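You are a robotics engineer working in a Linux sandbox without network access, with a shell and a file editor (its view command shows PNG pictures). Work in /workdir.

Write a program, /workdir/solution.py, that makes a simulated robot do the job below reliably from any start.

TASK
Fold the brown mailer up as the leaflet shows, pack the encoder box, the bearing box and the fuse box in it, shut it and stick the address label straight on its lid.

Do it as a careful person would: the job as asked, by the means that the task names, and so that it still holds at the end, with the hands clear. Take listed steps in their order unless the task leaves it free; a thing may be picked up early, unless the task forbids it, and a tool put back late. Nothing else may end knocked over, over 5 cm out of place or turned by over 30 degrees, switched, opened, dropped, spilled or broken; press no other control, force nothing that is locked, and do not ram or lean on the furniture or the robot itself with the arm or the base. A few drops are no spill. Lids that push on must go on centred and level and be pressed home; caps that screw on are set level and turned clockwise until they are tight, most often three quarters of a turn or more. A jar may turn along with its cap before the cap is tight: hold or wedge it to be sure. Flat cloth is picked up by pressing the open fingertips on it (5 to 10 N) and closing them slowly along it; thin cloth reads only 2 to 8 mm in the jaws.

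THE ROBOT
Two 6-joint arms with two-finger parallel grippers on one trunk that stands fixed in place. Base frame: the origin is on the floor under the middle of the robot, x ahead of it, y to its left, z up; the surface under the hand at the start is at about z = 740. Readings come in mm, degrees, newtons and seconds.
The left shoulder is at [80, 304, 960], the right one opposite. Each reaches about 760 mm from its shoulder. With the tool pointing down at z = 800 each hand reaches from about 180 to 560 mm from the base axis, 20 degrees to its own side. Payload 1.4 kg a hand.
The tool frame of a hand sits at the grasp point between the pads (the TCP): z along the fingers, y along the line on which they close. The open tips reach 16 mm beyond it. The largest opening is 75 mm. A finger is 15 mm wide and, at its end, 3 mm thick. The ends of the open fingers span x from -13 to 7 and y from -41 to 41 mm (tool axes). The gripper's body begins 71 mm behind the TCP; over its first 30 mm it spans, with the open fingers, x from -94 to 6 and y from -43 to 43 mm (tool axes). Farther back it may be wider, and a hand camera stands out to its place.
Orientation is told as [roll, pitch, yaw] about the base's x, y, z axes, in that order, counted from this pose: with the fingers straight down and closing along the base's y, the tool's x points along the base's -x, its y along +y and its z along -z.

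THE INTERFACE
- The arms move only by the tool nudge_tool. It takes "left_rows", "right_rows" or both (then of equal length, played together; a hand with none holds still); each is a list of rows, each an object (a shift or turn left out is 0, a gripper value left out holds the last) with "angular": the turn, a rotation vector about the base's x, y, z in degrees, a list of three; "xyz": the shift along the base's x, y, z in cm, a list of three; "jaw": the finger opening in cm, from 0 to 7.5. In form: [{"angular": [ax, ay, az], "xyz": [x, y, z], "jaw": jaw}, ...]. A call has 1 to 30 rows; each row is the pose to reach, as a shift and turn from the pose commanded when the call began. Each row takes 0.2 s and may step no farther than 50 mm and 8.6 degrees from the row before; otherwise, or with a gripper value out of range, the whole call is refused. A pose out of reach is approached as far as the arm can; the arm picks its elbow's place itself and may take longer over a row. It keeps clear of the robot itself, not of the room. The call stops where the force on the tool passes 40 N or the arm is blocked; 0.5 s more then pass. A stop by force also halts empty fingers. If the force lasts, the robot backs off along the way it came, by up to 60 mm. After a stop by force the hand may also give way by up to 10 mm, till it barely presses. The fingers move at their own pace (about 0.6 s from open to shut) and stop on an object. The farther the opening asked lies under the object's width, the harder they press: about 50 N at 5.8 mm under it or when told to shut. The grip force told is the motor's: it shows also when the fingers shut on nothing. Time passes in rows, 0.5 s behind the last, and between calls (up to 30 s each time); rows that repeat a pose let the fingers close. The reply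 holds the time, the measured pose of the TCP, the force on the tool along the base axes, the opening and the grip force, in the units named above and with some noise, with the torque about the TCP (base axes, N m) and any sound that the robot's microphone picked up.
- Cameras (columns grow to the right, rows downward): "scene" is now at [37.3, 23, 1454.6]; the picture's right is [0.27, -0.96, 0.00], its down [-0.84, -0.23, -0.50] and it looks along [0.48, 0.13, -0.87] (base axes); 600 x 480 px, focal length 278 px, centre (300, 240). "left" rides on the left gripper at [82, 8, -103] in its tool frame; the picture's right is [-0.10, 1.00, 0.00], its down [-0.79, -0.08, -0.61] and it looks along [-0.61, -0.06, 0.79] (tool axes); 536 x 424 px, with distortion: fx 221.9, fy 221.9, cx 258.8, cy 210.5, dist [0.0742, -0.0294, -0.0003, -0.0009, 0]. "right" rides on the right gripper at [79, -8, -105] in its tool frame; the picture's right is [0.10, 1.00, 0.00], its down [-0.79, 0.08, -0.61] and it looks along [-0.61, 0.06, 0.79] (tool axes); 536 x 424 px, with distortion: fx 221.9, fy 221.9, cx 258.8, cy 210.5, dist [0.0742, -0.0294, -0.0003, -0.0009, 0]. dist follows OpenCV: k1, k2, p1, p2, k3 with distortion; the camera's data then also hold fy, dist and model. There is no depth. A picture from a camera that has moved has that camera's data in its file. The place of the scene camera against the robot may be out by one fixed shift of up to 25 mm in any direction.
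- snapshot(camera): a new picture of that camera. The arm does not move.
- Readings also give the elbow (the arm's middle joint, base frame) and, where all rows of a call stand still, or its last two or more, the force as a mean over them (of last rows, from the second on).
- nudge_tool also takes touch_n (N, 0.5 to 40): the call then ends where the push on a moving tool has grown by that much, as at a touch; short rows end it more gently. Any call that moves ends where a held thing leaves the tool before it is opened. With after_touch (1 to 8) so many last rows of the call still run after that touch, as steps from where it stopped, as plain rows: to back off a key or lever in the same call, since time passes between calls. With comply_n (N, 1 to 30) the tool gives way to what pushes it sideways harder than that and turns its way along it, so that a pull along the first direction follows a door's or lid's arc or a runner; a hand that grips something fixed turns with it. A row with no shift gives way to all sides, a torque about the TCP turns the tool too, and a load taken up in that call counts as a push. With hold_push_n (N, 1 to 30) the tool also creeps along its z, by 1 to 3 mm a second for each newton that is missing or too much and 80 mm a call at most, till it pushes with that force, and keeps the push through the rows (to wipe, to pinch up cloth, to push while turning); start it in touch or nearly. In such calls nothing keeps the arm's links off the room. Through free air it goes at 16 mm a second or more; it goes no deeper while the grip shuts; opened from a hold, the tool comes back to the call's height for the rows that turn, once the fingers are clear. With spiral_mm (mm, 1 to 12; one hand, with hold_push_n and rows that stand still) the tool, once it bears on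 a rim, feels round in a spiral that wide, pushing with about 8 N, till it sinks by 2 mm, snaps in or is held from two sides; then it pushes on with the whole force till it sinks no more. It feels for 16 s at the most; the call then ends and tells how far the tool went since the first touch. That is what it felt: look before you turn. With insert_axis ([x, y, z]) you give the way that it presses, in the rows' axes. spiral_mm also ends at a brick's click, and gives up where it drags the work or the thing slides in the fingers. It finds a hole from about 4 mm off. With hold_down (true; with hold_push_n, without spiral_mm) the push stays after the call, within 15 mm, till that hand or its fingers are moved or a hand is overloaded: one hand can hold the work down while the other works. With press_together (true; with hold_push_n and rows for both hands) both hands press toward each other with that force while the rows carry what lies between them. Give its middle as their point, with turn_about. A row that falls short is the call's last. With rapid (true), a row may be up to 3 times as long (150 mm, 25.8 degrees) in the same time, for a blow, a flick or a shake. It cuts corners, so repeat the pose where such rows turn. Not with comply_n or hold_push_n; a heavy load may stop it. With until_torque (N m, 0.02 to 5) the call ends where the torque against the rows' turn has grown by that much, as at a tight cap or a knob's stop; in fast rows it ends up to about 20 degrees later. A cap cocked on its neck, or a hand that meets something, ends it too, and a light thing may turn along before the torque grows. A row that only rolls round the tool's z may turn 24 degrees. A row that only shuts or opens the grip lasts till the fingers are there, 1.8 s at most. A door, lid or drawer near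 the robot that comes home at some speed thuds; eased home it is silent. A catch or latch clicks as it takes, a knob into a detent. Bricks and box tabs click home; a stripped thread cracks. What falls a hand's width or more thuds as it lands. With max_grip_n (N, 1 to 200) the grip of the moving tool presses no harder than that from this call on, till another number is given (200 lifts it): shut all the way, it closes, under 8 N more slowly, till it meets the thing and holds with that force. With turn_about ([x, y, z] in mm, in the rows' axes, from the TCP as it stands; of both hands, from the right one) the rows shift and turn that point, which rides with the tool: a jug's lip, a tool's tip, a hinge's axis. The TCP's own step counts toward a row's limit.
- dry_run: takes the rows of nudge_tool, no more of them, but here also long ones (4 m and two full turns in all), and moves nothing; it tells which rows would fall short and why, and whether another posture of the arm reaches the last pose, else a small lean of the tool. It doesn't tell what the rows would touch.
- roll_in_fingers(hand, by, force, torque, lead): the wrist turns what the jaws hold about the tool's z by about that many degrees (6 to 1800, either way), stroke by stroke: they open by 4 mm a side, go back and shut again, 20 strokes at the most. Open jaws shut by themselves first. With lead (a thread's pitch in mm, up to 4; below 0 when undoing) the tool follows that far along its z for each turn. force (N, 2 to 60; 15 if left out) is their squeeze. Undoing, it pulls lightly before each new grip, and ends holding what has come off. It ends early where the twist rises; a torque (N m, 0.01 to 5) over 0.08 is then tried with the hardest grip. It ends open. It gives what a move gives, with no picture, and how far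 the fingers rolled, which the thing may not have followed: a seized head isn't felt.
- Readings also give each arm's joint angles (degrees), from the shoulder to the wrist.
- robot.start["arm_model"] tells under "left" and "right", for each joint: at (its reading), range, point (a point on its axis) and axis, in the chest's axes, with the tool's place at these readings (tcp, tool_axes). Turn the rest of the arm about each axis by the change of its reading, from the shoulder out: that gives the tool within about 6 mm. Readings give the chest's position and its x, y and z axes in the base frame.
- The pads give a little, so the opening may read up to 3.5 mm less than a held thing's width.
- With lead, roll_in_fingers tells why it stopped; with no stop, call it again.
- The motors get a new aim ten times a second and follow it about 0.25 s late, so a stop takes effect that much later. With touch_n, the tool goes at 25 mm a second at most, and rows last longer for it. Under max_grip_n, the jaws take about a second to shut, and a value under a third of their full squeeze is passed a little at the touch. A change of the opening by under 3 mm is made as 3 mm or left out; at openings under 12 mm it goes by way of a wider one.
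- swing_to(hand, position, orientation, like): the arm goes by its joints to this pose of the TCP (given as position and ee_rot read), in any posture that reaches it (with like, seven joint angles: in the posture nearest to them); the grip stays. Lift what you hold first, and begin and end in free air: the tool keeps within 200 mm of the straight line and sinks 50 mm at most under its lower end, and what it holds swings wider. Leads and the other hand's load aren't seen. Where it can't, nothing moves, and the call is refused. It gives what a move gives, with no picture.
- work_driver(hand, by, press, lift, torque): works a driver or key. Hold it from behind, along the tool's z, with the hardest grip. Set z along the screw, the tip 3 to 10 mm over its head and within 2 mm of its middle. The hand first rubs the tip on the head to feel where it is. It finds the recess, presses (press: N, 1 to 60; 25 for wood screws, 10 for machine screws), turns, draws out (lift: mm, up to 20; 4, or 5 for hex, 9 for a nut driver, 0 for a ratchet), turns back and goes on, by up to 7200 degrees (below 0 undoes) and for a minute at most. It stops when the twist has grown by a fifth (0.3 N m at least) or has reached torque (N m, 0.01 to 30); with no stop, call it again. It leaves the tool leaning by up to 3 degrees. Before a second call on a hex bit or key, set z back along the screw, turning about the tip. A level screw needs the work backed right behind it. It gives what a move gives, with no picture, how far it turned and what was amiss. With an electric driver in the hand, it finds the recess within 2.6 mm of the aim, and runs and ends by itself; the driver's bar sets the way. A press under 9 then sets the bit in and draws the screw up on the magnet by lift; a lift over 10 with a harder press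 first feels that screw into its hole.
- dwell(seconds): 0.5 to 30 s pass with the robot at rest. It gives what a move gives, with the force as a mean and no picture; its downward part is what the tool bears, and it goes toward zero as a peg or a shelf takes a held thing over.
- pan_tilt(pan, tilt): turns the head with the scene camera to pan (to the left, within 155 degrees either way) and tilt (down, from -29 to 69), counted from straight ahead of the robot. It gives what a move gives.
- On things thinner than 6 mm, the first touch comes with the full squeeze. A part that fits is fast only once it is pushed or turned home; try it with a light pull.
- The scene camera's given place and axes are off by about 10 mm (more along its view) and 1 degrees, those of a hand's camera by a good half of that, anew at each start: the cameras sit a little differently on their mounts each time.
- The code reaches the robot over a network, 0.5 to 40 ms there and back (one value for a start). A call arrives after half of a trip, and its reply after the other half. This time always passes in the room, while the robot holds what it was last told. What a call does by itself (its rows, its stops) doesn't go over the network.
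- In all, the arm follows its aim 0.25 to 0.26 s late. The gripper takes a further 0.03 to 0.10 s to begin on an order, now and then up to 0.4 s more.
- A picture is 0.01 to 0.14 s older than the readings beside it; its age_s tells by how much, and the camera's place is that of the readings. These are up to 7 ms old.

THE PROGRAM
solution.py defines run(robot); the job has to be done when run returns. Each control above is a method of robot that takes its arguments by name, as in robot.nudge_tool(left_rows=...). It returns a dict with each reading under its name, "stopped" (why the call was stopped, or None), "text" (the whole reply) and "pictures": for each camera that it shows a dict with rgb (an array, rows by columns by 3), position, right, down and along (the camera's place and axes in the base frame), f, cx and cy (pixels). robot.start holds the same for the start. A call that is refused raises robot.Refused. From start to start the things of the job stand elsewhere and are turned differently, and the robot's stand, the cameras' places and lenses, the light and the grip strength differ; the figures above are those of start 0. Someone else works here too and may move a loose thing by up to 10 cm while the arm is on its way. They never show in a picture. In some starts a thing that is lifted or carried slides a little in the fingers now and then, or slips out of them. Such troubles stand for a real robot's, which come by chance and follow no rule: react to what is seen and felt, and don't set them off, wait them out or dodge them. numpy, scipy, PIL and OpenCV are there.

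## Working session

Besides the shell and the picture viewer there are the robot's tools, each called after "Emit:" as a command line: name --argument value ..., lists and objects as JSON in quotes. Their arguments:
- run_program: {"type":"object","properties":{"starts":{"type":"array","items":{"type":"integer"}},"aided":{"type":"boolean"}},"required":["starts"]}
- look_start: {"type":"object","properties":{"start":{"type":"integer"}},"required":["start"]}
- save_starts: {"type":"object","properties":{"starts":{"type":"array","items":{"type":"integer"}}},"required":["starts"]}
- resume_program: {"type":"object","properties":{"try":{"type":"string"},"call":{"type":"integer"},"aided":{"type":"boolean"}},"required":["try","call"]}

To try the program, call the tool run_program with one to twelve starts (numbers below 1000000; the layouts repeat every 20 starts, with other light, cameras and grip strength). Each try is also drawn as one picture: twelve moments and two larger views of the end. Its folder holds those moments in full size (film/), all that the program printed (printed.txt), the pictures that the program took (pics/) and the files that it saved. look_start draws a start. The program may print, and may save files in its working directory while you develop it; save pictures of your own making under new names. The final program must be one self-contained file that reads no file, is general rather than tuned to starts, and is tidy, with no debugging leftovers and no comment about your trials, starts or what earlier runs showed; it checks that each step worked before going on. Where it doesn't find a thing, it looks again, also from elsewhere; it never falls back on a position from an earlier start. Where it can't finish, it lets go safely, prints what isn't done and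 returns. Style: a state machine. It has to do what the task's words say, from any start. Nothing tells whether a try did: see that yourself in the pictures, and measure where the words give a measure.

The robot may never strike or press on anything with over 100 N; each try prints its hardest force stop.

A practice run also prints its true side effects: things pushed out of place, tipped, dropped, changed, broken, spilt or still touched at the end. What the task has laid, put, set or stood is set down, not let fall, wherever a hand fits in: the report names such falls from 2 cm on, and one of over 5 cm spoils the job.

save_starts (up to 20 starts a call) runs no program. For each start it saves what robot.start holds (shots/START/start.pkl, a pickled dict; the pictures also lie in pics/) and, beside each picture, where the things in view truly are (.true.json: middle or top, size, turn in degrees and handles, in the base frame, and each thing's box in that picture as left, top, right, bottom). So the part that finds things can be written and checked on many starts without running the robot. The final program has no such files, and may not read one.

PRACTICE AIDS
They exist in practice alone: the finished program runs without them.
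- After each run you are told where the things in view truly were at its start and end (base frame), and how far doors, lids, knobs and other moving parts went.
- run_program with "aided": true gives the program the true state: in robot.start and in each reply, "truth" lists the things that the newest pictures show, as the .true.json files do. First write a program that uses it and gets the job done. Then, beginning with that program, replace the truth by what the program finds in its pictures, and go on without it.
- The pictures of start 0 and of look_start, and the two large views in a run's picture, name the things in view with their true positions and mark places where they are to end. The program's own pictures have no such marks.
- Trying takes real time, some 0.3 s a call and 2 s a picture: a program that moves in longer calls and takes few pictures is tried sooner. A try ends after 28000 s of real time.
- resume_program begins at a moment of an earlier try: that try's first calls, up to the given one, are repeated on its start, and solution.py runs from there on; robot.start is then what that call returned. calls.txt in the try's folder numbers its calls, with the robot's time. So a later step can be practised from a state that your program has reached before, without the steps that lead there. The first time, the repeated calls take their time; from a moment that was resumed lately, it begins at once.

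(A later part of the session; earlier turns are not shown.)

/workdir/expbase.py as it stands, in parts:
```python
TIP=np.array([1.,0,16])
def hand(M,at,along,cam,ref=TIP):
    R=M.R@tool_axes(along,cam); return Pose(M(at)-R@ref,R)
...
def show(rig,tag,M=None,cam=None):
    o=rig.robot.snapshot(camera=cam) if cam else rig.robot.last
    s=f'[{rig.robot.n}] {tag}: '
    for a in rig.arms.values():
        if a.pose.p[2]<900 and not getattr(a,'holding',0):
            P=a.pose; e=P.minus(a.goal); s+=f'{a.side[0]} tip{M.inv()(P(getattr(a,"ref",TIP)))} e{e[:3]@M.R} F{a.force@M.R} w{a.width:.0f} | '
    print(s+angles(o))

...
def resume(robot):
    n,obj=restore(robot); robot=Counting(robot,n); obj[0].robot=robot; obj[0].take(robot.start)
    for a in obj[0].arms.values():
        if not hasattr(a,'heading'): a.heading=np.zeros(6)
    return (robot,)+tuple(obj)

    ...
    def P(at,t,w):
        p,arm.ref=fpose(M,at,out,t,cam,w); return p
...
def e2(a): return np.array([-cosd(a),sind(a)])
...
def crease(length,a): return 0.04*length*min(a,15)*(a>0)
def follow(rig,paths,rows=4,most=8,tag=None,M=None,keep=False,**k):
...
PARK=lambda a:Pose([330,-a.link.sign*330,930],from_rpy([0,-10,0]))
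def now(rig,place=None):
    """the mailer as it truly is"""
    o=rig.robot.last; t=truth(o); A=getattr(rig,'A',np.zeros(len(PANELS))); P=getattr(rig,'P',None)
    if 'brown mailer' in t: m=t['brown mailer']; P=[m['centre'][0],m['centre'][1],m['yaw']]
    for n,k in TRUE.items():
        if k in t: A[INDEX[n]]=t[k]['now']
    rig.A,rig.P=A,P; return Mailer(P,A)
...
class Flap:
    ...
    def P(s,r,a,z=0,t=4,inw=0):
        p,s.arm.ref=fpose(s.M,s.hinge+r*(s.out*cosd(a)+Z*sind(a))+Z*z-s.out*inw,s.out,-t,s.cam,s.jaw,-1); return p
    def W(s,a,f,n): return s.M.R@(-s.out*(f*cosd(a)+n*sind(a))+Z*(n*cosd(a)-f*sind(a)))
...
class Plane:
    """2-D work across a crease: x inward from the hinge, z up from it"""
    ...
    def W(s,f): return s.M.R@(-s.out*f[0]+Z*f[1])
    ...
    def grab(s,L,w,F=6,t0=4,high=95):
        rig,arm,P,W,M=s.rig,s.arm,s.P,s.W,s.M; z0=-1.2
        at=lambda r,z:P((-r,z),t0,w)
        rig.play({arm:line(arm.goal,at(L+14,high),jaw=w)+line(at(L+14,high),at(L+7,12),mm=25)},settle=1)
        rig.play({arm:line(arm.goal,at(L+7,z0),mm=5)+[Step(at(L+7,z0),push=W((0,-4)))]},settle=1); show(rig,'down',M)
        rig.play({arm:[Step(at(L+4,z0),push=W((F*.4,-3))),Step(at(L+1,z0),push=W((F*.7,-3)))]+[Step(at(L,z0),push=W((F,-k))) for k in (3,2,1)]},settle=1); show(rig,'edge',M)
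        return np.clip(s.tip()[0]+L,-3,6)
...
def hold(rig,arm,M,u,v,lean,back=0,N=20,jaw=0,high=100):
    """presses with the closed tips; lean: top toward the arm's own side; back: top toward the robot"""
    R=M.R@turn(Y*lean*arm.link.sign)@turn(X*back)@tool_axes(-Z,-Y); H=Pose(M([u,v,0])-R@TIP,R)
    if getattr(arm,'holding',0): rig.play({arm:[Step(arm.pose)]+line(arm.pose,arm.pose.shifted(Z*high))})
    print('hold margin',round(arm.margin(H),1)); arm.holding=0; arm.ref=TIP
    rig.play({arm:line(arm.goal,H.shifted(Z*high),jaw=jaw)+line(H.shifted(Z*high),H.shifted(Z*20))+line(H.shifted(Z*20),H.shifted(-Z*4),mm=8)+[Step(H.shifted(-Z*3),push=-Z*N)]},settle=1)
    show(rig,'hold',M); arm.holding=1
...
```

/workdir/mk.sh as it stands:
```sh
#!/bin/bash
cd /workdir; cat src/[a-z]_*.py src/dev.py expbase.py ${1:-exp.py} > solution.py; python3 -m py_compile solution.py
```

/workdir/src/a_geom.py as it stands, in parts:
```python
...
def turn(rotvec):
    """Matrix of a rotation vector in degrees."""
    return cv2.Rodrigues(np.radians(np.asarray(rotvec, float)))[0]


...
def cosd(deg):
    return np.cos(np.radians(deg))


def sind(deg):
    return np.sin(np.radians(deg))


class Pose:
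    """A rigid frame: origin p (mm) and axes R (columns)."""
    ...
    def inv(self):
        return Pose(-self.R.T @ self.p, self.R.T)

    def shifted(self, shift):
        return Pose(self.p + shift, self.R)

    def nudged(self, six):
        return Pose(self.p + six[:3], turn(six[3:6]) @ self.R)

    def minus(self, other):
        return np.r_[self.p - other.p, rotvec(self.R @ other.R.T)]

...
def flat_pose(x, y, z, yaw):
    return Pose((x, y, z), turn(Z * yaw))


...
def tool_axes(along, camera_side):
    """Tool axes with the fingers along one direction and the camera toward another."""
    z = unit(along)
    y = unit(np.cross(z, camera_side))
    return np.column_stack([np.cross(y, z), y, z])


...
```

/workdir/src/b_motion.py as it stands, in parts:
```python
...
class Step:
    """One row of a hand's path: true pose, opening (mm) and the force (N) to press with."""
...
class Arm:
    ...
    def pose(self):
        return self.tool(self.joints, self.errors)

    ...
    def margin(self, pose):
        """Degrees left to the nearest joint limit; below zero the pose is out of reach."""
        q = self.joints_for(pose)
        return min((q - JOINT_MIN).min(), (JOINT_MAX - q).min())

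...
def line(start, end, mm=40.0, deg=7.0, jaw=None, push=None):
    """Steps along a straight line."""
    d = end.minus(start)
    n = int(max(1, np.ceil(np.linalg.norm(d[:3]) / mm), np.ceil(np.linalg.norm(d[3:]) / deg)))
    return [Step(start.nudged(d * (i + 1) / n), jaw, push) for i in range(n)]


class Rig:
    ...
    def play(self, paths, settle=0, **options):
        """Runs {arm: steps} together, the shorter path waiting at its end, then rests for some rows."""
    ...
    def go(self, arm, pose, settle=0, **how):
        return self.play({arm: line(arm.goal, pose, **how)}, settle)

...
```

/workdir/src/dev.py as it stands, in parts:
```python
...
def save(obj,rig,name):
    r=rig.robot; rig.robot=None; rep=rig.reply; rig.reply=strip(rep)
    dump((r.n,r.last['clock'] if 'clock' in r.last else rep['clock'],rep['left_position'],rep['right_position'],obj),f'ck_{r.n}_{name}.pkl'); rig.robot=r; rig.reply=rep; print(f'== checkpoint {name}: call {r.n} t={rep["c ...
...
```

```bash
cd /workdir && cat > exp.py <<'EOF'
def holdR(rig,arm,M,u,v,R,N=20,high=60):
    R=M.R@R; H=Pose(M([u,v,0])-R@TIP,R)
    if getattr(arm,'holding',0): rig.play({arm:[Step(arm.pose)]+line(arm.pose,arm.pose.shifted(Z*high))})
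    print('hold margin',round(arm.margin(H),1)); arm.holding=0; arm.ref=TIP
    rig.play({arm:line(arm.goal,H.shifted(Z*high),jaw=0)+line(H.shifted(Z*high),H.shifted(Z*20))+line(H.shifted(Z*20),H.shifted(-Z*4),mm=8)+[Step(H.shifted(-Z*3),push=-Z*N)]},settle=1)
    show(rig,'hold',M); arm.holding=1
def run(robot):
    robot,rig,M=resume(robot); L,R=rig.left,rig.right; R.holding=1
    m=now(rig); holdR(rig,R,m.pose,5,30,turn(Y*25)@turn(-X*8)@tool_axes(-Z,X),N=22)
    save((rig,M),rig,'hold')
    for t,F,w in ((6,7,45),(6,11,45)):
        m=now(rig); p=Plane(rig,L,m.pose,[-22,-46.5],-Y,cam=-X); P,W=p.P,p.W; n=lambda a:e2(a+90)
        print('--',t,F)
        Lr=72.5-p.grab(72.5,w,F=F,t0=t,high=40)
        arc=lambda a:Step(P(e2(a)*Lr-n(a)*1.2,t,w),push=W(-e2(a)*F+n(a)*crease(170,a)/Lr))
        for a in (4,7,9,11,13,16,20):
            rig.play({L:[arc(a-1),arc(a)]},settle=1); show(rig,f'a{a}',p.M)
            if a>6 and now(rig)['wall',-1]<1: break
        else: break
        rig.play({L:[Step(P((-Lr,30),t,w)),Step(P((-Lr-15,30),t,w))]},settle=1)
EOF
./mk.sh
```

```text
(no output)
```

Emit:
resume_program --try "041_start4" --call 83 --aided true

```text
start 4: the program ran to its end; ended at 158 s after 14 calls; force stops 0; side effects: parcel is still touched; picture: runs/043_start4/film.png
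truly, at the start (base frame, mm): brown mailer middle [381.0, 39.0, 741.0], turned -94.0 degrees; encoder box middle [578.0, 373.0, 748.0], turned 28.0 degrees; brown mailer inside top [385.0, 39.0, 743.0], turned -94.0 degrees; bearing box middle [576.0, 457.0, 748.0], turned 180.0 degrees; fuse box middle [517.0, 258.0, 748.0], turned -120.0 degrees; address label middle [377.0, -287.0, 815.0], turned -67.0 degrees; label feeder middle [420.0, -268.0, 777.0], turned -67.0 degrees; brown mailer right inner wall middle [368.0, -165.0, 741.0], turned to -0.0 degrees (shut 90.0, open 0.0); brown mailer right wall top middle [371.0, -126.0, 741.0], turned to -0.0 degrees (shut 90.0, open 0.0); brown mailer right outer wall middle [373.0, -86.0, 741.0], turned to -0.0 degrees (shut 90.0, open 0.0); brown mailer right front ear middle [293.0, -61.0, 741.0], turned to -0.0 degrees (shut 90.0, open 0.0); brown mailer right back ear middle [456.0, -71.0, 741.0], turned to 0.0 degrees (shut 90.0, open 0.0); brown mailer left inner wall middle [394.0, 242.0, 741.0], turned to -0.0 degrees (shut 90.0, open 0.0); brown mailer right lid wing middle [537.0, -74.0, 741.0], turned to 0.0 degrees (shut 90.0, open 0.0)
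truly, at the end (base frame, mm): brown mailer middle [379.0, 37.0, 741.0], turned -93.0 degrees; encoder box middle [578.0, 373.0, 748.0], turned 28.0 degrees; brown mailer inside top [383.0, 37.0, 743.0], turned -93.0 degrees; bearing box middle [576.0, 457.0, 748.0], turned 180.0 degrees; fuse box middle [517.0, 258.0, 748.0], turned -120.0 degrees; brown mailer back wall middle [462.0, 33.0, 741.0], turned to 0.0 degrees (shut 90.0, open 0.0); brown mailer left inner wall middle [384.0, 142.0, 821.0], turned to 4.8 degrees (shut 90.0, open 0.0); brown mailer left front ear middle [303.0, 134.0, 760.0], turned to 66.8 degrees (shut 90.0, open 0.0); brown mailer right back ear middle [455.0, -73.0, 742.0], turned to 1.2 degrees (shut 90.0, open 0.0); brown mailer left wall top middle [386.0, 172.0, 797.0], turned to 90.5 degrees (shut 90.0, open 0.0); brown mailer left outer wall middle [385.0, 150.0, 768.0], turned to 46.8 degrees (shut 90.0, open 0.0); brown mailer front wall middle [296.0, 41.0, 742.0], turned to 0.0 degrees (shut 90.0, open 0.0); brown mailer right outer wall middle [373.0, -88.0, 742.0], turned to 0.5 degrees (shut 90.0, open 0.0); brown mailer left back ear middle [466.0, 138.0, 742.0], turned to 0.0 degrees (shut 90.0, open 0.0); brown mailer lid middle [543.0, 28.0, 742.0], turned to -0.0 degrees (shut 90.0, open 0.0); brown mailer right front ear middle [292.0, -64.0, 742.0], turned to 1.2 degrees (shut 90.0, open 0.0)
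truly, parts that move: brown mailer right inner wall turns from 90 (shut) to 0 (open) degrees: -0 at the start, -0 to -0 on the way, -0 at the end; brown mailer right wall top turns from 90 (shut) to 0 (open) degrees: -0 at the start, -0 to -0 on the way, -0 at the end; brown mailer right outer wall turns from 90 (shut) to 0 (open) degrees: -0 at the start, -0 to 0.5 on the way, 0.5 at the end; brown mailer right front ear turns from 90 (shut) to 0 (open) degrees: -0 at the start, -0 to 1.2 on the way, 1.2 at the end; brown mailer right back ear turns from 90 (shut) to 0 (open) degrees: 0 at the start, 0 to 1.2 on the way, 1.2 at the end; brown mailer left inner wall turns from 90 (shut) to 0 (open) degrees: -0 at the start, -0 to 5.5 on the way, 4.8 at the end; brown mailer right lid wing turns from 90 (shut) to 0 (open) degrees: 0 at the start, 0 to 0 on the way, 0 at the end; brown mailer left wall top turns from 90 (shut) to 0 (open) degrees: 90.5 at the start, 90.4 to 94.1 on the way, 90.5 at the end
None ['left hand out of reach, approached as far as the arm can: row 1 (row 1: the arm would meet the other arm; short by 23.0 mm and 7.0 degrees)']
[88] edge: l tip[-55.7 -85.5  87. ] e[0. 0. 0.] F[-1.2  1.5  2. ] w44 | M[379, 37, 741] -93 t0 Lo=48 Lt=94 Li=5 Lfe=67 Rbe=1
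call cut short: None ['left hand out of reach, approached as far as the arm can: row 1 (row 1: the arm would meet the other arm; short by 21.0 mm and 7.0 degrees)']
[89] a4: l tip[-55.7 -85.6  87. ] e[0. 0. 0.] F[0.3 0.2 1.2] w44 | M[379, 37, 741] -93 t0 Lo=48 Lt=94 Li=5 Lfe=67 Rbe=1
call cut short: None ['left hand out of reach, approached as far as the arm can: row 1 (row 1: the arm would meet the other arm; short by 20.0 mm and 7.0 degrees)']
[90] a7: l tip[-55.6 -85.7  86.9] e[0. 0. 0.] F[0.2 0.3 1.2] w44 | M[379, 37, 741] -93 t0 Lo=48 Lt=94 Li=5 Lfe=67 Rbe=1
call cut short: None ['left hand out of reach, approached as far as the arm can: row 1 (row 1: the arm would meet the other arm; short by 17.0 mm and 7.0 degrees)']
-- 6 11
call cut short: None ['left hand out of reach, approached as far as the arm can: row 1 (row 1: the arm would meet the other arm; short by 24.0 mm and 8.0 degrees)']
call cut short: None ['left hand out of reach, approached as far as the arm can: row 1 (row 1: the arm would meet the other arm; short by 16.0 mm and 3.0 degrees)']
[93] down: l tip[-55.6 -85.9  86.8] e[0. 0. 0.] F[-0.2  1.7  1.6] w44 | M[379, 37, 741] -93 t0 Lo=48 Lt=93 Li=5 Lfe=67 Rbe=1
call cut short: None ['left hand out of reach, approached as far as the arm can: row 1 (row 1: the arm would meet the other arm; short by 22.0 mm and 7.0 degrees)']
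[94] edge: l tip[-55.6 -86.   86.8] e[0. 0. 0.] F[-0.8  1.   2. ] w44 | M[379, 37, 741] -93 t0 Lo=48 Lt=93 Li=5 Lfe=67 Rbe=1
call cut short: None ['left hand out of reach, approached as far as the arm can: row 1 (row 1: the arm would meet the other arm; short by 22.0 mm and 8.0 degrees)']
[95] a4: l tip[-55.6 -86.3  86.7] e[0. 0. 0.] F[0.3 0.9 0.7] w44 | M[379, 37, 741] -93 t0 Lo=48 Lt=93 Li=5 Lfe=67 Rbe=1
call cut short: None ['left hand out of reach, approached as far as the arm can: row 1 (row 1: the arm would meet the other arm; short by 21.0 mm and 8.0 degrees)']
[96] a7: l tip[-55.6 -86.3  86.7] e[0. 0. 0.] F[-1.3  1.6  1.6] w44 | M[379, 37, 741] -93 t0 Lo=48 Lt=93 Li=5 Lfe=67 Rbe=1
call cut short: None ['left hand out of reach, approached as far as the arm can: row 1 (row 1: the arm would meet the other arm; short by 17.0 mm and 7.0 degrees)']
```

```bash
cd /workdir && cat >> expbase.py <<'EOF'
def unhold(rig,arm,high=70):
    rig.play({arm:[Step(arm.pose)]+line(arm.pose,arm.pose.shifted(Z*high))}); arm.holding=0
def spin(rig,arm,m,to,N=10,yaw0=0,at=(0,0)):
    G=Pose([*at,0],turn(Z*yaw0))*Pose(-tool_axes(-Z,-Y)@TIP,tool_axes(-Z,-Y)); H=m.pose*G; arm.ref=TIP
    rig.play({arm:line(arm.goal,H.shifted(Z*60),jaw=75)+line(H.shifted(Z*60),H.shifted(Z*15))+line(H.shifted(Z*15),H.shifted(-Z*2),mm=6)+[Step(H.shifted(-Z*2),push=-Z*N)]},settle=1); show(rig,'on',m.pose)
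    T=flat_pose(to[0],to[1],743,to[2]); d=T.minus(m.pose)
    n=int(max(abs(d[5])/5,np.linalg.norm(d[:3])/12))+1
    print('margins',[round(arm.margin(m.pose.nudged(d*k)*G)) for k in (0,.5,1)])
    steps=[Step((m.pose.nudged(d*(k+1)/n)*G).shifted(-Z*2),push=-Z*N+d[:3]/max(np.linalg.norm(d[:3]),30)*N*.4) for k in range(n)]
    for i in range(0,n,7): rig.play({arm:steps[i:i+7]},settle=1); show(rig,'spin',T); print('   hand yaw',round((arm.pose*G.inv()).yaw,1))
    unhold(rig,arm); show(rig,'off',T)
EOF
cat > exp.py <<'EOF'
def run(robot):
    robot,rig,M=resume(robot); L,R=rig.left,rig.right; R.holding=1
    rig.go(L,PARK(L)); unhold(rig,R,50)
    spin(rig,R,now(rig),(365,20,0))
    save((rig,M),rig,'spun')
    show(rig,'look',M,'scene')
EOF
./mk.sh
```

```text
(no output)
```

Emit:
resume_program --try "041_start4" --call 83 --aided true

```text
start 4: the program ran to its end; ended at 155 s after 8 calls; force stops 0; side effects: none; picture: runs/044_start4/film.png
truly, at the start (base frame, mm): brown mailer middle [381.0, 39.0, 741.0], turned -94.0 degrees; encoder box middle [578.0, 373.0, 748.0], turned 28.0 degrees; brown mailer inside top [385.0, 39.0, 743.0], turned -94.0 degrees; bearing box middle [576.0, 457.0, 748.0], turned 180.0 degrees; fuse box middle [517.0, 258.0, 748.0], turned -120.0 degrees; address label middle [377.0, -287.0, 815.0], turned -67.0 degrees; label feeder middle [420.0, -268.0, 777.0], turned -67.0 degrees; brown mailer right inner wall middle [368.0, -165.0, 741.0], turned to -0.0 degrees (shut 90.0, open 0.0); brown mailer right wall top middle [371.0, -126.0, 741.0], turned to -0.0 degrees (shut 90.0, open 0.0); brown mailer right outer wall middle [373.0, -86.0, 741.0], turned to -0.0 degrees (shut 90.0, open 0.0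); brown mailer right front ear middle [293.0, -61.0, 741.0], turned to -0.0 degrees (shut 90.0, open 0.0); brown mailer right back ear middle [456.0, -71.0, 741.0], turned to 0.0 degrees (shut 90.0, open 0.0); brown mailer left inner wall middle [394.0, 242.0, 741.0], turned to -0.0 degrees (shut 90.0, open 0.0); brown mailer right lid wing middle [537.0, -74.0, 741.0], turned to 0.0 degrees (shut 90.0, open 0.0)
truly, at the end (base frame, mm): brown mailer middle [354.0, 29.0, 742.0], turned -85.0 degrees; encoder box middle [578.0, 373.0, 748.0], turned 28.0 degrees; brown mailer inside top [358.0, 29.0, 743.0], turned -85.0 degrees; bearing box middle [576.0, 457.0, 748.0], turned 180.0 degrees; fuse box middle [517.0, 258.0, 748.0], turned -120.0 degrees; brown mailer back wall middle [437.0, 36.0, 742.0], turned to 0.0 degrees (shut 90.0, open 0.0); brown mailer left inner wall middle [344.0, 140.0, 821.0], turned to 4.5 degrees (shut 90.0, open 0.0); brown mailer front wall middle [271.0, 22.0, 742.0], turned to 0.1 degrees (shut 90.0, open 0.0); brown mailer right outer wall middle [364.0, -95.0, 742.0], turned to 0.1 degrees (shut 90.0, open 0.0); brown mailer right back ear middle [444.0, -69.0, 742.0], turned to 1.1 degrees (shut 90.0, open 0.0); brown mailer left outer wall middle [344.0, 144.0, 767.0], turned to 43.1 degrees (shut 90.0, open 0.0); brown mailer right front ear middle [282.0, -83.0, 742.0], turned to 1.2 degrees (shut 90.0, open 0.0); brown mailer left front ear middle [265.0, 115.0, 760.0], turned to 66.7 degrees (shut 90.0, open 0.0); brown mailer left wall top middle [342.0, 168.0, 794.0], turned to 89.5 degrees (shut 90.0, open 0.0); brown mailer right wall top middle [368.0, -135.0, 742.0], turned to 0.0 degrees (shut 90.0, open 0.0);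 brown mailer left back ear middle [426.0, 141.0, 742.0], turned to 0.0 degrees (shut 90.0, open 0.0)
truly, parts that move: brown mailer right inner wall turns from 90 (shut) to 0 (open) degrees: -0 at the start, -0 to -0 on the way, -0 at the end; brown mailer right wall top turns from 90 (shut) to 0 (open) degrees: -0 at the start, -0 to -0 on the way, 0 at the end; brown mailer right outer wall turns from 90 (shut) to 0 (open) degrees: -0 at the start, -0 to 0.5 on the way, 0.1 at the end; brown mailer right front ear turns from 90 (shut) to 0 (open) degrees: -0 at the start, -0 to 1.2 on the way, 1.2 at the end; brown mailer right back ear turns from 90 (shut) to 0 (open) degrees: 0 at the start, 0 to 1.2 on the way, 1.1 at the end; brown mailer left inner wall turns from 90 (shut) to 0 (open) degrees: -0 at the start, -0 to 4.8 on the way, 4.5 at the end; brown mailer right lid wing turns from 90 (shut) to 0 (open) degrees: 0 at the start, 0 to 1.1 on the way, 1.1 at the end; brown mailer left wall top turns from 90 (shut) to 0 (open) degrees: 90.5 at the start, 89.5 to 90.5 on the way, 89.5 at the end
restored /workdir/runs/041_start4/ck_83_hold.pkl 0.2
[86] on: r tip[ 0.2 -4.5 -1.9] e[ 0.2 -4.3  0.1] F[ 1.9 -1.2 10.7] w75 | M[379, 37, 741] -93 t0 Lo=47 Lt=90 Li=5 Lfe=67 Rfe=1 Rbe=1
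margins [39, 38, 43]
[87] spin: r tip[11.   8.3 -1.5] e[ 2.2 -2.5  0.5] F[ 1.1 -1.3  9.7] w75 | M[369, 32, 741] -90 t0 Lo=44 Lt=90 Li=5 Lfe=67 Rfe=1 Rbe=1
   hand yaw -61.3
[88] spin: r tip[-1.1 -4.4 -1. ] e[-4.5 -8.5  1. ] F[ 4.3  4.5 10.4] w75 | M[358, 30, 741] -86 t0 Lo=43 Li=4 Lfe=67 Rfe=1 Rbe=1
   hand yaw -27.0
[89] spin: r tip[ -4.8 -20.5  -0.8] e[ -4.6 -19.3   1.1] F[5.  4.2 9.3] w75 | M[354, 29, 741] -85 t0 Lo=43 Li=4 Lfe=67 Rfe=1 Rbe=1
   hand yaw -1.4
[90] off: r tip[  4.7 -13.5  77.8] e[8.9 6.4 8.7] F[-0.3  0.3 -0.4] w75 | M[354, 29, 742] -85 t0 Lo=43 Lt=90 Li=4 Lfe=67 Rfe=1 Rbe=1
== checkpoint spun: call 90 t=154.7
[91] look: r tip[33.2 -9.  77.8] e[-7.   8.4  8.7] F[-0.3 -0.3 -0.4] w75 | M[354, 29, 742] -85 t0 Lo=43 Lt=90 Li=4 Lfe=67 Rfe=1 Rbe=1
```

```bash
cd /workdir && cat > exp.py <<'EOF'
def run(robot):
    robot,rig,M=resume(robot); L,R=rig.left,rig.right; R.holding=1
    unhold(rig,R,50); rig.go(R,R.goal.shifted(-Y*80)); rig.go(L,L.goal.shifted(Z*30))
    m=now(rig); hold(rig,L,m.pose,-30,5,0,high=130)
    save((rig,M),rig,'hold')
    for t,F,w,e in ((6,2,30,-1),(6,3.5,30,-1),(6,5,30,-1)):
        m=now(rig); p=Plane(rig,R,m.pose,[85,80*e],X); P,W=p.P,p.W; n=lambda a:e2(a+90)
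        print('--',t,F)
        Lr=41.7-p.grab(41.7,w,F=F,t0=t,high=30)
        arc=lambda a:Step(P(e2(a)*Lr-n(a)*1.2,t,w),push=W(-e2(a)*F+n(a)*crease(68,a)/Lr))
        for a in (6,10,14,18,23,30):
            rig.play({R:[arc(a-2),arc(a)]},settle=1); show(rig,f'a{a}',p.M)
            if a>6 and now(rig)['ear',1,e]<2: break
        else: break
        rig.play({R:[Step(P((-Lr,30),t,w)),Step(P((-Lr-15,30),t,w))]},settle=1)
EOF
./mk.sh
```

```text
(no output)
```

Emit:
resume_program --try "041_start4" --call 83 --aided true

```text
start 4: the program ran to its end; ended at 179 s after 29 calls; force stops 0; side effects: parcel is still touched; picture: runs/045_start4/film.png
truly, at the start (base frame, mm): brown mailer middle [381.0, 39.0, 741.0], turned -94.0 degrees; encoder box middle [578.0, 373.0, 748.0], turned 28.0 degrees; brown mailer inside top [385.0, 39.0, 743.0], turned -94.0 degrees; bearing box middle [576.0, 457.0, 748.0], turned 180.0 degrees; fuse box middle [517.0, 258.0, 748.0], turned -120.0 degrees; address label middle [377.0, -287.0, 815.0], turned -67.0 degrees; label feeder middle [420.0, -268.0, 777.0], turned -67.0 degrees; brown mailer right inner wall middle [368.0, -165.0, 741.0], turned to -0.0 degrees (shut 90.0, open 0.0); brown mailer right wall top middle [371.0, -126.0, 741.0], turned to -0.0 degrees (shut 90.0, open 0.0); brown mailer right outer wall middle [373.0, -86.0, 741.0], turned to -0.0 degrees (shut 90.0, open 0.0); brown mailer right front ear middle [293.0, -61.0, 741.0], turned to -0.0 degrees (shut 90.0, open 0.0); brown mailer right back ear middle [456.0, -71.0, 741.0], turned to 0.0 degrees (shut 90.0, open 0.0); brown mailer left inner wall middle [394.0, 242.0, 741.0], turned to -0.0 degrees (shut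 90.0, open 0.0); brown mailer right lid wing middle [537.0, -74.0, 741.0], turned to 0.0 degrees (shut 90.0, open 0.0)
truly, at the end (base frame, mm): brown mailer middle [379.0, 37.0, 741.0], turned -93.0 degrees; encoder box middle [578.0, 373.0, 748.0], turned 28.0 degrees; brown mailer inside top [383.0, 37.0, 743.0], turned -93.0 degrees; bearing box middle [576.0, 457.0, 748.0], turned 180.0 degrees; fuse box middle [517.0, 258.0, 748.0], turned -120.0 degrees; address label middle [377.0, -287.0, 815.0], turned -67.0 degrees; brown mailer right front ear middle [292.0, -64.0, 742.0], turned to -0.0 degrees (shut 90.0, open 0.0); brown mailer left outer wall middle [385.0, 151.0, 768.0], turned to 46.0 degrees (shut 90.0, open 0.0); brown mailer back wall middle [462.0, 33.0, 742.0], turned to 0.0 degrees (shut 90.0, open 0.0); brown mailer right outer wall middle [373.0, -88.0, 742.0], turned to 0.5 degrees (shut 90.0, open 0.0); brown mailer front wall middle [297.0, 41.0, 742.0], turned to 0.2 degrees (shut 90.0, open 0.0); brown mailer right wall top middle [371.0, -128.0, 742.0], turned to -0.0 degrees (shut 90.0, open 0.0); brown mailer left inner wall middle [385.0, 143.0, 821.0], turned to 4.7 degrees (shut 90.0, open 0.0); brown mailer left front ear middle [303.0, 134.0, 760.0], turned to 66.8 degrees (shut 90.0, open 0.0); brown mailer left back ear middle [466.0, 138.0, 742.0], turned to 0.0 degrees (shut 90.0, open 0.0); brown mailer left wall top middle [386.0, 173.0, 796.0], turned to 90.4 degrees (shut 90.0, open 0.0)
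truly, parts that move: brown mailer right inner wall turns from 90 (shut) to 0 (open) degrees: -0 at the start, -0 to -0 on the way, -0 at the end; brown mailer right wall top turns from 90 (shut) to 0 (open) degrees: -0 at the start, -0 to -0 on the way, -0 at the end; brown mailer right outer wall turns from 90 (shut) to 0 (open) degrees: -0 at the start, -0 to 0.5 on the way, 0.5 at the end; brown mailer right front ear turns from 90 (shut) to 0 (open) degrees: -0 at the start, -0 to 13.4 on the way, -0 at the end; brown mailer right back ear turns from 90 (shut) to 0 (open) degrees: 0 at the start, 0 to 1.2 on the way, 1.2 at the end; brown mailer left inner wall turns from 90 (shut) to 0 (open) degrees: -0 at the start, -0 to 4.8 on the way, 4.7 at the end; brown mailer right lid wing turns from 90 (shut) to 0 (open) degrees: 0 at the start, 0 to 1.1 on the way, 1.1 at the end; brown mailer left wall top turns from 90 (shut) to 0 (open) degrees: 90.5 at the start, 90.4 to 90.5 on the way, 90.4 at the end
i=5 Lfe=67
== checkpoint hold: call 87 t=147.4
-- 6 2
[89] down: r tip[136.  -82.   -3.7] e[ 2.2 -1.8 -1.1] F[-0.5  1.8  7. ] w30 | M[379, 37, 741] -93 t0 Lo=46 Lt=90 Li=5 Lfe=67
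[90] edge: r tip[128.  -82.1  -2.6] e[ 1.3 -1.9  0.1] F[ 1.9 -2.1 -0.5] w30 | M[379, 37, 741] -93 t0 Lo=46 Lt=90 Li=5 Lfe=67
[91] a6: r tip[124.9 -79.2   3.7] e[-2.8  0.8  2.1] F[-1.2  1.  -2. ] w30 | M[379, 37, 741] -93 t0 Lo=46 Lt=90 Li=5 Lfe=67
[92] a10: r tip[122.9 -76.8   7.2] e[-4.3  2.9  2.7] F[-1.5  1.9 -2.7] w30 | M[379, 37, 741] -93 t0 Lo=46 Lt=90 Li=5 Lfe=67
-- 6 3.5
[95] down: r tip[136.4 -83.7  -3.8] e[ 2.6 -3.4 -1.2] F[-0.7  1.   6.7] w30 | M[379, 37, 741] -93 t0 Lo=46 Lt=90 Li=5 Lfe=67
[96] edge: r tip[126.4 -78.3  -2.8] e[-0.3  1.5 -0. ] F[ 6.2 -2.7  0.2] w30 | M[379, 37, 741] -93 t0 Lo=46 Lt=90 Li=5 Lfe=67
[97] a6: r tip[126.8 -77.9   1. ] e[ 0.6  2.  -0.6] F[ 3.4 -0.1 -3.6] w30 | M[379, 37, 741] -93 t0 Lo=46 Lt=90 Li=5 Lfe=67 Rfe=4
[98] a10: r tip[126.5 -77.6   3.2] e[ 0.5  2.3 -1.3] F[ 1.6  1.2 -3.4] w30 | M[379, 37, 741] -93 t0 Lo=46 Lt=90 Li=5 Lfe=67 Rfe=7
[99] a14: r tip[126.4 -77.7   3.9] e[ 1.   2.3 -3.4] F[ 1.1  1.  -3.8] w30 | M[379, 37, 741] -93 t0 Lo=46 Lt=90 Li=5 Lfe=67 Rfe=8
[100] a18: r tip[126.  -77.8   6. ] e[ 1.3  2.2 -4.2] F[ 3.1  0.8 -3.1] w30 | M[379, 37, 741] -93 t0 Lo=46 Lt=90 Li=5 Lfe=67 Rfe=11
[101] a23: r tip[113.3 -78.3  15. ] e[-9.6  1.6  2. ] F[-0.4  1.3 -2.5] w30 | M[379, 37, 741] -93 t0 Lo=46 Lt=90 Li=5 Lfe=67
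-- 6 5
[104] down: r tip[136.  -82.4  -3.5] e[ 2.2 -2.3 -0.9] F[-0.6  2.3  5.7] w30 | M[379, 37, 741] -93 t0 Lo=46 Lt=90 Li=5 Lfe=67
[105] edge: r tip[126.8 -78.9  -3.2] e[ 0.1  1.  -0.4] F[ 6.1 -2.6  0.7] w30 | M[379, 37, 741] -93 t0 Lo=46 Lt=90 Li=5 Lfe=67
[106] a6: r tip[127.  -78.9   0.8] e[ 0.5  1.  -0.8] F[ 3.6 -0.2 -3.3] w30 | M[379, 37, 741] -93 t0 Lo=46 Lt=90 Li=5 Lfe=67 Rfe=4
[107] a10: r tip[127.  -78.7   2.4] e[ 0.8  1.2 -2.1] F[ 3.4 -0.2 -3.9] w30 | M[379, 37, 741] -93 t0 Lo=46 Lt=90 Li=5 Lfe=67 Rfe=6
[108] a14: r tip[126.5 -78.8   5.7] e[ 0.8  1.3 -1.7] F[ 4.4 -0.1 -3.5] w30 | M[379, 37, 741] -93 t0 Lo=46 Lt=90 Li=5 Lfe=67 Rfe=11
[109] a18: r tip[126.3 -78.6   6.8] e[ 1.3  1.5 -3.4] F[ 4.4 -0.6 -3.6] w30 | M[379, 37, 741] -93 t0 Lo=46 Lt=90 Li=5 Lfe=67 Rfe=12
[110] a23: r tip[125.6 -78.9   7.6] e[ 1.7  1.1 -6.1] F[ 5.1 -0.6 -3.4] w30 | M[379, 37, 741] -93 t0 Lo=46 Lt=90 Li=5 Lfe=67 Rfe=13
[111] a30: r tip[106.9 -72.8  19.5] e[-13.9   6.8   1.9] F[ 0.7  1.  -2.3] w30 | M[379, 37, 741] -93 t0 Lo=46 Lt=90 Li=5 Lfe=67
```

```bash
cd /workdir && cat > exp.py <<'EOF'
def run(robot):
    robot,rig,M=resume(robot); L,R=rig.left,rig.right; L.holding=1
    for t,F,w,e,fast in ((6,3.5,30,-1,1),(6,7.5,30,1,0)):
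        m=now(rig); p=Plane(rig,R,m.pose,[85,78*e],X); P,W=p.P,p.W; n=lambda a:e2(a+90)
        print('--',t,F)
        Lr=41.7-p.grab(41.7,w,F=F,t0=t,high=30)
        arc=lambda a:Step(P(e2(a)*Lr-n(a)*1.2,t,w),push=W(-e2(a)*F+n(a)*crease(68,a)/Lr))
        if fast:
            rig.play({R:[arc(a) for a in (6,12,18,24,30,36,42)]},settle=1); show(rig,f'fast',p.M)
            for k in range(3): rig.play({R:[arc(42)]*5}); show(rig,f'wait',p.M)
        else:
          for a in (6,10,14,18,23,30,36,42):
            rig.play({R:[arc(a-2),arc(a)]},settle=1); show(rig,f'a{a}',p.M)
            if a>6 and now(rig)['ear',1,e]<2: break
        rig.play({R:[Step(P((-Lr,30),t,w)),Step(P((-Lr-15,30),t,w))]},settle=1)
EOF
./mk.sh
```

```text
(no output)
```

Emit:
resume_program --try "045_start4" --call 87 --aided true

```text
start 4: the program ran to its end; ended at 175 s after 20 calls; force stops 0; side effects: parcel is still touched; picture: runs/046_start4/film.png
truly, at the start (base frame, mm): brown mailer middle [381.0, 39.0, 741.0], turned -94.0 degrees; encoder box middle [578.0, 373.0, 748.0], turned 28.0 degrees; brown mailer inside top [385.0, 39.0, 743.0], turned -94.0 degrees; bearing box middle [576.0, 457.0, 748.0], turned 180.0 degrees; fuse box middle [517.0, 258.0, 748.0], turned -120.0 degrees; address label middle [377.0, -287.0, 815.0], turned -67.0 degrees; label feeder middle [420.0, -268.0, 777.0], turned -67.0 degrees; brown mailer right inner wall middle [368.0, -165.0, 741.0], turned to -0.0 degrees (shut 90.0, open 0.0); brown mailer right wall top middle [371.0, -126.0, 741.0], turned to -0.0 degrees (shut 90.0, open 0.0); brown mailer right outer wall middle [373.0, -86.0, 741.0], turned to -0.0 degrees (shut 90.0, open 0.0); brown mailer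 right front ear middle [293.0, -61.0, 741.0], turned to -0.0 degrees (shut 90.0, open 0.0); brown mailer right back ear middle [456.0, -71.0, 741.0], turned to 0.0 degrees (shut 90.0, open 0.0); brown mailer left inner wall middle [394.0, 242.0, 741.0], turned to -0.0 degrees (shut 90.0, open 0.0); brown mailer right lid wing middle [537.0, -74.0, 741.0], turned to 0.0 degrees (shut 90.0, open 0.0)
truly, at the end (base frame, mm): brown mailer middle [379.0, 37.0, 741.0], turned -93.0 degrees; encoder box middle [578.0, 373.0, 748.0], turned 28.0 degrees; brown mailer inside top [383.0, 37.0, 743.0], turned -93.0 degrees; bearing box middle [576.0, 457.0, 748.0], turned 180.0 degrees; fuse box middle [517.0, 258.0, 748.0], turned -120.0 degrees; address label middle [377.0, -287.0, 815.0], turned -67.0 degrees; brown mailer right back ear middle [455.0, -72.0, 744.0], turned to 5.8 degrees (shut 90.0, open 0.0); brown mailer left outer wall middle [385.0, 151.0, 768.0], turned to 46.0 degrees (shut 90.0, open 0.0); brown mailer back wall middle [462.0, 33.0, 741.0], turned to 0.0 degrees (shut 90.0, open 0.0); brown mailer front wall middle [297.0, 41.0, 741.0], turned to 0.0 degrees (shut 90.0, open 0.0); brown mailer left inner wall middle [384.0, 143.0, 821.0], turned to 4.7 degrees (shut 90.0, open 0.0); brown mailer left front ear middle [302.0, 134.0, 760.0], turned to 66.8 degrees (shut 90.0, open 0.0); brown mailer left back ear middle [466.0, 138.0, 742.0], turned to 0.0 degrees (shut 90.0, open 0.0); brown mailer right lid wing middle [537.0, -74.0, 742.0], turned to 1.1 degrees (shut 90.0, open 0.0); brown mailer left wall top middle [386.0, 173.0, 796.0], turned to 90.4 degrees (shut 90.0, open 0.0); brown mailer right outer wall middle [373.0, -88.0, 742.0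], turned to 0.5 degrees (shut 90.0, open 0.0)
truly, parts that move: brown mailer right inner wall turns from 90 (shut) to 0 (open) degrees: -0 at the start, -0 to -0 on the way, -0 at the end; brown mailer right wall top turns from 90 (shut) to 0 (open) degrees: -0 at the start, -0 to -0 on the way, -0 at the end; brown mailer right outer wall turns from 90 (shut) to 0 (open) degrees: -0 at the start, -0 to 0.5 on the way, 0.5 at the end; brown mailer right front ear turns from 90 (shut) to 0 (open) degrees: -0 at the start, -0 to 1.2 on the way, 0.3 at the end; brown mailer right back ear turns from 90 (shut) to 0 (open) degrees: 0 at the start, 0 to 15.6 on the way, 5.8 at the end; brown mailer left inner wall turns from 90 (shut) to 0 (open) degrees: -0 at the start, -0 to 4.8 on the way, 4.7 at the end; brown mailer right lid wing turns from 90 (shut) to 0 (open) degrees: 0 at the start, 0 to 1.1 on the way, 1.1 at the end; brown mailer left wall top turns from 90 (shut) to 0 (open) degrees: 90.5 at the start, 90.4 to 90.5 on the way, 90.4 at the end
restored /workdir/runs/045_start4/ck_87_hold.pkl 0.2
-- 6 3.5
[89] down: r tip[137.  -81.1  -3.6] e[ 3.2 -2.9 -1. ] F[ 0.2 -0.1  5.5] w30 | M[379, 37, 741] -93 t0 Lo=46 Li=5 Lfe=67
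[90] edge: r tip[126.9 -79.2  -2.3] e[ 0.3 -1.1  0.5] F[ 4.2 -1.1  0.1] w30 | M[379, 37, 741] -93 t0 Lo=46 Lt=90 Li=5 Lfe=67
[91] fast: r tip[101.4 -70.8  25.6] e[-14.6   6.8   0.7] F[ 1.1  0.6 -3.3] w30 | M[379, 37, 741] -93 t0 Lo=46 Lt=90 Li=5 Lfe=67
[92] wait: r tip[102.3 -72.9  24.7] e[-13.8   4.8  -0.3] F[-1.2  1.6 -0.9] w30 | M[379, 37, 741] -93 t0 Lo=46 Lt=90 Li=5 Lfe=67
[93] wait: r tip[102.3 -72.9  24.7] e[-13.7   4.7  -0.2] F[-1.2  1.  -1.8] w30 | M[379, 37, 741] -93 t0 Lo=46 Lt=90 Li=5 Lfe=67
[94] wait: r tip[103.  -72.6  24.7] e[-13.    5.1  -0.2] F[ 0.   1.4 -1.2] w30 | M[379, 37, 741] -93 t0 Lo=46 Lt=90 Li=5 Lfe=67
-- 6 7.5
[97] down: r tip[135.4  75.   -4.4] e[ 1.6 -2.7 -1.8] F[ 0.3 -0.1  6.9] w30 | M[379, 37, 741] -93 t0 Lo=46 Li=5 Lfe=67 Rw=1
[98] edge: r tip[126.4  76.6  -3.8] e[-0.3 -1.4 -1.1] F[ 7.9 -2.2  0.1] w30 | M[379, 37, 741] -93 t0 Lo=46 Li=5 Lfe=67 Rw=1
[99] a6: r tip[126.9  76.6  -3.1] e[ 0.6 -1.4 -4.7] F[ 5.5 -1.6 -2.8] w30 | M[379, 37, 741] -93 t0 Lo=46 Li=5 Lfe=67 Rw=1
[100] a10: r tip[126.6  77.   -1.4] e[ 0.6 -1.  -6. ] F[ 5.  -0.3 -2.9] w30 | M[379, 37, 741] -93 t0 Lo=46 Li=5 Lfe=67 Rbe=2 Rw=1
[101] a14: r tip[126.7  77.   -1.2] e[ 1.2 -1.  -8.6] F[ 5.3 -0.6 -3.9] w30 | M[379, 37, 741] -93 t0 Lo=46 Li=5 Lfe=67 Rbe=3 Rw=1
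[102] a18: r tip[126.   77.    1.8] e[ 1.2 -0.9 -8.4] F[ 6.1 -1.6 -2.6] w30 | M[379, 37, 741] -93 t0 Lo=46 Li=5 Lfe=67 Rbe=7 Rw=1
[103] a23: r tip[126.1  77.1   3.2] e[  2.4  -0.8 -10.4] F[ 6.4 -1.4 -2.4] w30 | M[379, 37, 741] -93 t0 Lo=46 Li=5 Lfe=67 Rbe=8 Rw=1
[104] a30: r tip[124.5  76.8   8. ] e[  3.   -0.9 -10.2] F[ 6.8 -0.8 -2.5] w30 | M[379, 37, 741] -93 t0 Lo=46 Li=5 Lfe=67 Rbe=15 Rw=1
[105] a36: r tip[124.2  77.6   8.1] e[  4.6  -0.2 -14. ] F[ 6.2  0.9 -1.9] w30 | M[379, 37, 741] -93 t0 Lo=46 Li=5 Lfe=67 Rbe=15 Rw=1
call cut short: None ['right hand out of reach, approached as far as the arm can: row 1 (row 1: the arm would meet the other arm; short by 6.0 mm and 1.0 degrees)']
[106] a42: r tip[119.8  77.3   9.9] e[0. 0. 0.] F[ 6.4 -0.2 -2.7] w30 | M[379, 37, 741] -93 t0 Lo=46 Li=5 Lfe=67 Rbe=16 Rw=1
```

```bash
cd /workdir && cat >> expbase.py <<'EOF'
def pivot_wall(rig,arm,M,s,e,f0,top,t0,t1,a=30,h=45,grip=8,deep=4):
    """e: -1 front, +1 back; tilt>0: hand's top toward the robot"""
    def P(phi,du=0):
        t=np.interp(phi,[f0,top],[t0,t1])
        c=np.array([s*(85+du),e*(46.5+h*cosd(phi)-a*sind(phi)),-1.5+h*sind(phi)+a*cosd(phi)]); arm.ref=np.array([1.,0,16-deep])
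        return hand(M,c,[0,sind(t),-cosd(t)],-Y,arm.ref)
    S=P(f0); A=P(f0,10); A=A.shifted(-A.R[:,2]*45)
    print('margins',[round(arm.margin(P(x))) for x in (f0,top/2,top)])
    rig.play({arm:line(arm.goal,A,jaw=50)+line(A,P(f0,6),mm=15)+[Step(S)]},settle=1); show(rig,'over ear',M)
    rig.play({arm:[Step(S,jaw=0)]},settle=5,max_grip_n=grip); show(rig,'pinched',M); print(arm.squeeze)
    r=np.hypot(a,h); b=np.degrees(np.arctan2(a,h))
    W=lambda f:M.R@np.array([0,-e*sind(f+b),cosd(f+b)])*min(f/15,1)*140/r
    follow(rig,{arm:[Step(P(f),push=W(f)) for f in np.linspace(f0+4,top,20)]},rows=4,tag='wall',M=M,most=5)
    rig.play({arm:[Step(arm.pose)]*2+[Step(arm.pose,jaw=30)]*2+line(arm.pose,arm.pose.shifted(-arm.pose.R[:,2]*60),mm=20)},settle=1,max_grip_n=200); show(rig,'free',M)
EOF
cat > exp.py <<'EOF'
def run(robot):
    robot,rig,M=resume(robot); L,R=rig.left,rig.right; R.holding=1
    rig.go(L,L.goal.shifted(Z*30+Y*30))
    m=now(rig); hold(rig,R,m.pose,65,0,22,high=50)
    save((rig,M),rig,'hold')
    pivot_wall(rig,L,now(rig).pose,-1,-1,0,95,25,-10)
    save((rig,M),rig,'front')
EOF
./mk.sh
```

```text
(no output)
```

Emit:
resume_program --try "030_start4" --call 44 --aided true

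```text
start 4: the program ran to its end; ended at 87 s after 7 calls; force stops 0; side effects: parcel is still touched; picture: runs/047_start4/film.png
truly, at the start (base frame, mm): brown mailer middle [381.0, 39.0, 741.0], turned -94.0 degrees; encoder box middle [578.0, 373.0, 748.0], turned 28.0 degrees; brown mailer inside top [385.0, 39.0, 743.0], turned -94.0 degrees; bearing box middle [576.0, 457.0, 748.0], turned 180.0 degrees; fuse box middle [517.0, 258.0, 748.0], turned -120.0 degrees; address label middle [377.0, -287.0, 815.0], turned -67.0 degrees; label feeder middle [420.0, -268.0, 777.0], turned -67.0 degrees; brown mailer right inner wall middle [368.0, -165.0, 741.0], turned to -0.0 degrees (shut 90.0, open 0.0); brown mailer right wall top middle [371.0, -126.0, 741.0], turned to -0.0 degrees (shut 90.0, open 0.0); brown mailer right outer wall middle [373.0, -86.0, 741.0], turned to -0.0 degrees (shut 90.0, open 0.0); brown mailer right front ear middle [293.0, -61.0, 741.0], turned to -0.0 degrees (shut 90.0, open 0.0); brown mailer right back ear middle [456.0, -71.0, 741.0], turned to 0.0 degrees (shut 90.0, open 0.0); brown mailer left inner wall middle [394.0, 242.0, 741.0], turned to -0.0 degrees (shut 90.0, open 0.0); brown mailer right lid wing middle [537.0, -74.0, 741.0], turned to 0.0 degrees (shut 90.0, open 0.0)
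truly, at the end (base frame, mm): brown mailer middle [380.0, 38.0, 741.0], turned -93.0 degrees; encoder box middle [578.0, 373.0, 748.0], turned 28.0 degrees; brown mailer inside top [384.0, 38.0, 743.0], turned -93.0 degrees; bearing box middle [576.0, 457.0, 748.0], turned 180.0 degrees; fuse box middle [517.0, 258.0, 748.0], turned -120.0 degrees; address label middle [377.0, -287.0, 815.0], turned -67.0 degrees; brown mailer right outer wall middle [373.0, -87.0, 742.0], turned to 0.3 degrees (shut 90.0, open 0.0); brown mailer right front ear middle [293.0, -63.0, 742.0], turned to 0.5 degrees (shut 90.0, open 0.0); brown mailer right back ear middle [456.0, -71.0, 742.0], turned to 0.5 degrees (shut 90.0, open 0.0); brown mailer right wall top middle [371.0, -127.0, 742.0], turned to -0.0 degrees (shut 90.0, open 0.0); brown mailer left front ear middle [303.0, 135.0, 760.0], turned to 67.1 degrees (shut 90.0, open 0.0); brown mailer front wall middle [297.0, 42.0, 742.0], turned to 0.0 degrees (shut 90.0, open 0.0); brown mailer back wall middle [463.0, 34.0, 741.0], turned to 0.0 degrees (shut 90.0, open 0.0); brown mailer right inner wall middle [369.0, -165.0, 742.0], turned to -0.0 degrees (shut 90.0, open 0.0); brown mailer right lid wing middle [537.0, -73.0, 742.0], turned to 0.4 degrees (shut 90.0, open 0.0); brown mailer left outer wall middle [386.0, 163.0, 742.0], turned to 0.0 degrees (shut 90.0, open 0.0)
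truly, parts that move: brown mailer right inner wall turns from 90 (shut) to 0 (open) degrees: -0 at the start, -0 to -0 on the way, -0 at the end; brown mailer right wall top turns from 90 (shut) to 0 (open) degrees: -0 at the start, -0 to -0 on the way, -0 at the end; brown mailer right outer wall turns from 90 (shut) to 0 (open) degrees: -0 at the start, -0 to 0.3 on the way, 0.3 at the end; brown mailer right front ear turns from 90 (shut) to 0 (open) degrees: -0 at the start, -0 to 0.5 on the way, 0.5 at the end; brown mailer right back ear turns from 90 (shut) to 0 (open) degrees: 0 at the start, 0 to 0.5 on the way, 0.5 at the end; brown mailer left inner wall turns from 90 (shut) to 0 (open) degrees: -0 at the start, -0 to -0 on the way, 0 at the end; brown mailer right lid wing turns from 90 (shut) to 0 (open) degrees: 0 at the start, 0 to 0.4 on the way, 0.4 at the end; brown mailer left front ear turns from 90 (shut) to 0 (open) degrees: 67.2 at the start, 67.1 to 67.2 on the way, 67.1 at the end
restored /workdir/runs/030_start4/ck_44_ear.pkl 0.2
hold margin 69.2
[47] hold: l tip[-109.9  -79.   112.7] e[-1.   0.1  1.7] F[ 1.5  0.2 -2.8] w45 | r tip[65.8 -5.3 -2.7] e[ 0.7 -5.1  0.3] F[-1.5  0.9 21.1] w0 | M[380, 38, 741] -93 t0 Lfe=67
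== checkpoint hold: call 47 t=80.5
margins [36, 50, 23]
call cut short: None ["left hand out of reach, approached as far as the arm can: row 8 (row 8: the arm would meet the robot's body; short by 11.0 mm and 0.0 degrees)"]
[48] over ear: l tip[ -88.8 -101.2   49.5] e[0. 0. 0.] F[ 0.5 -0.6  2.3] w50 | M[380, 38, 741] -93 t0 Lfe=67
call cut short: None ["left hand out of reach, approached as far as the arm can: row 1 (row 1: the arm would meet the robot's body; short by 29.0 mm and 3.0 degrees)"]
[49] pinched: l tip[ -89.5 -100.1   49.5] e[0. 0. 0.] F[ 0.5 -0.5  2. ] w34 | M[380, 38, 741] -93 t0 Lfe=67
0.1
call cut short: None ["left hand out of reach, approached as far as the arm can: row 1 (row 1: the arm would meet the robot's body; short by 32.0 mm and 3.0 degrees)"]
[51] free: l tip[ -95.1 -126.2   95.7] e[-4.1 -0.3 -6.8] F[-1.2  1.5 -1.6] w30 | M[380, 38, 741] -93 t0 Lfe=67
== checkpoint front: call 51 t=87.0
```

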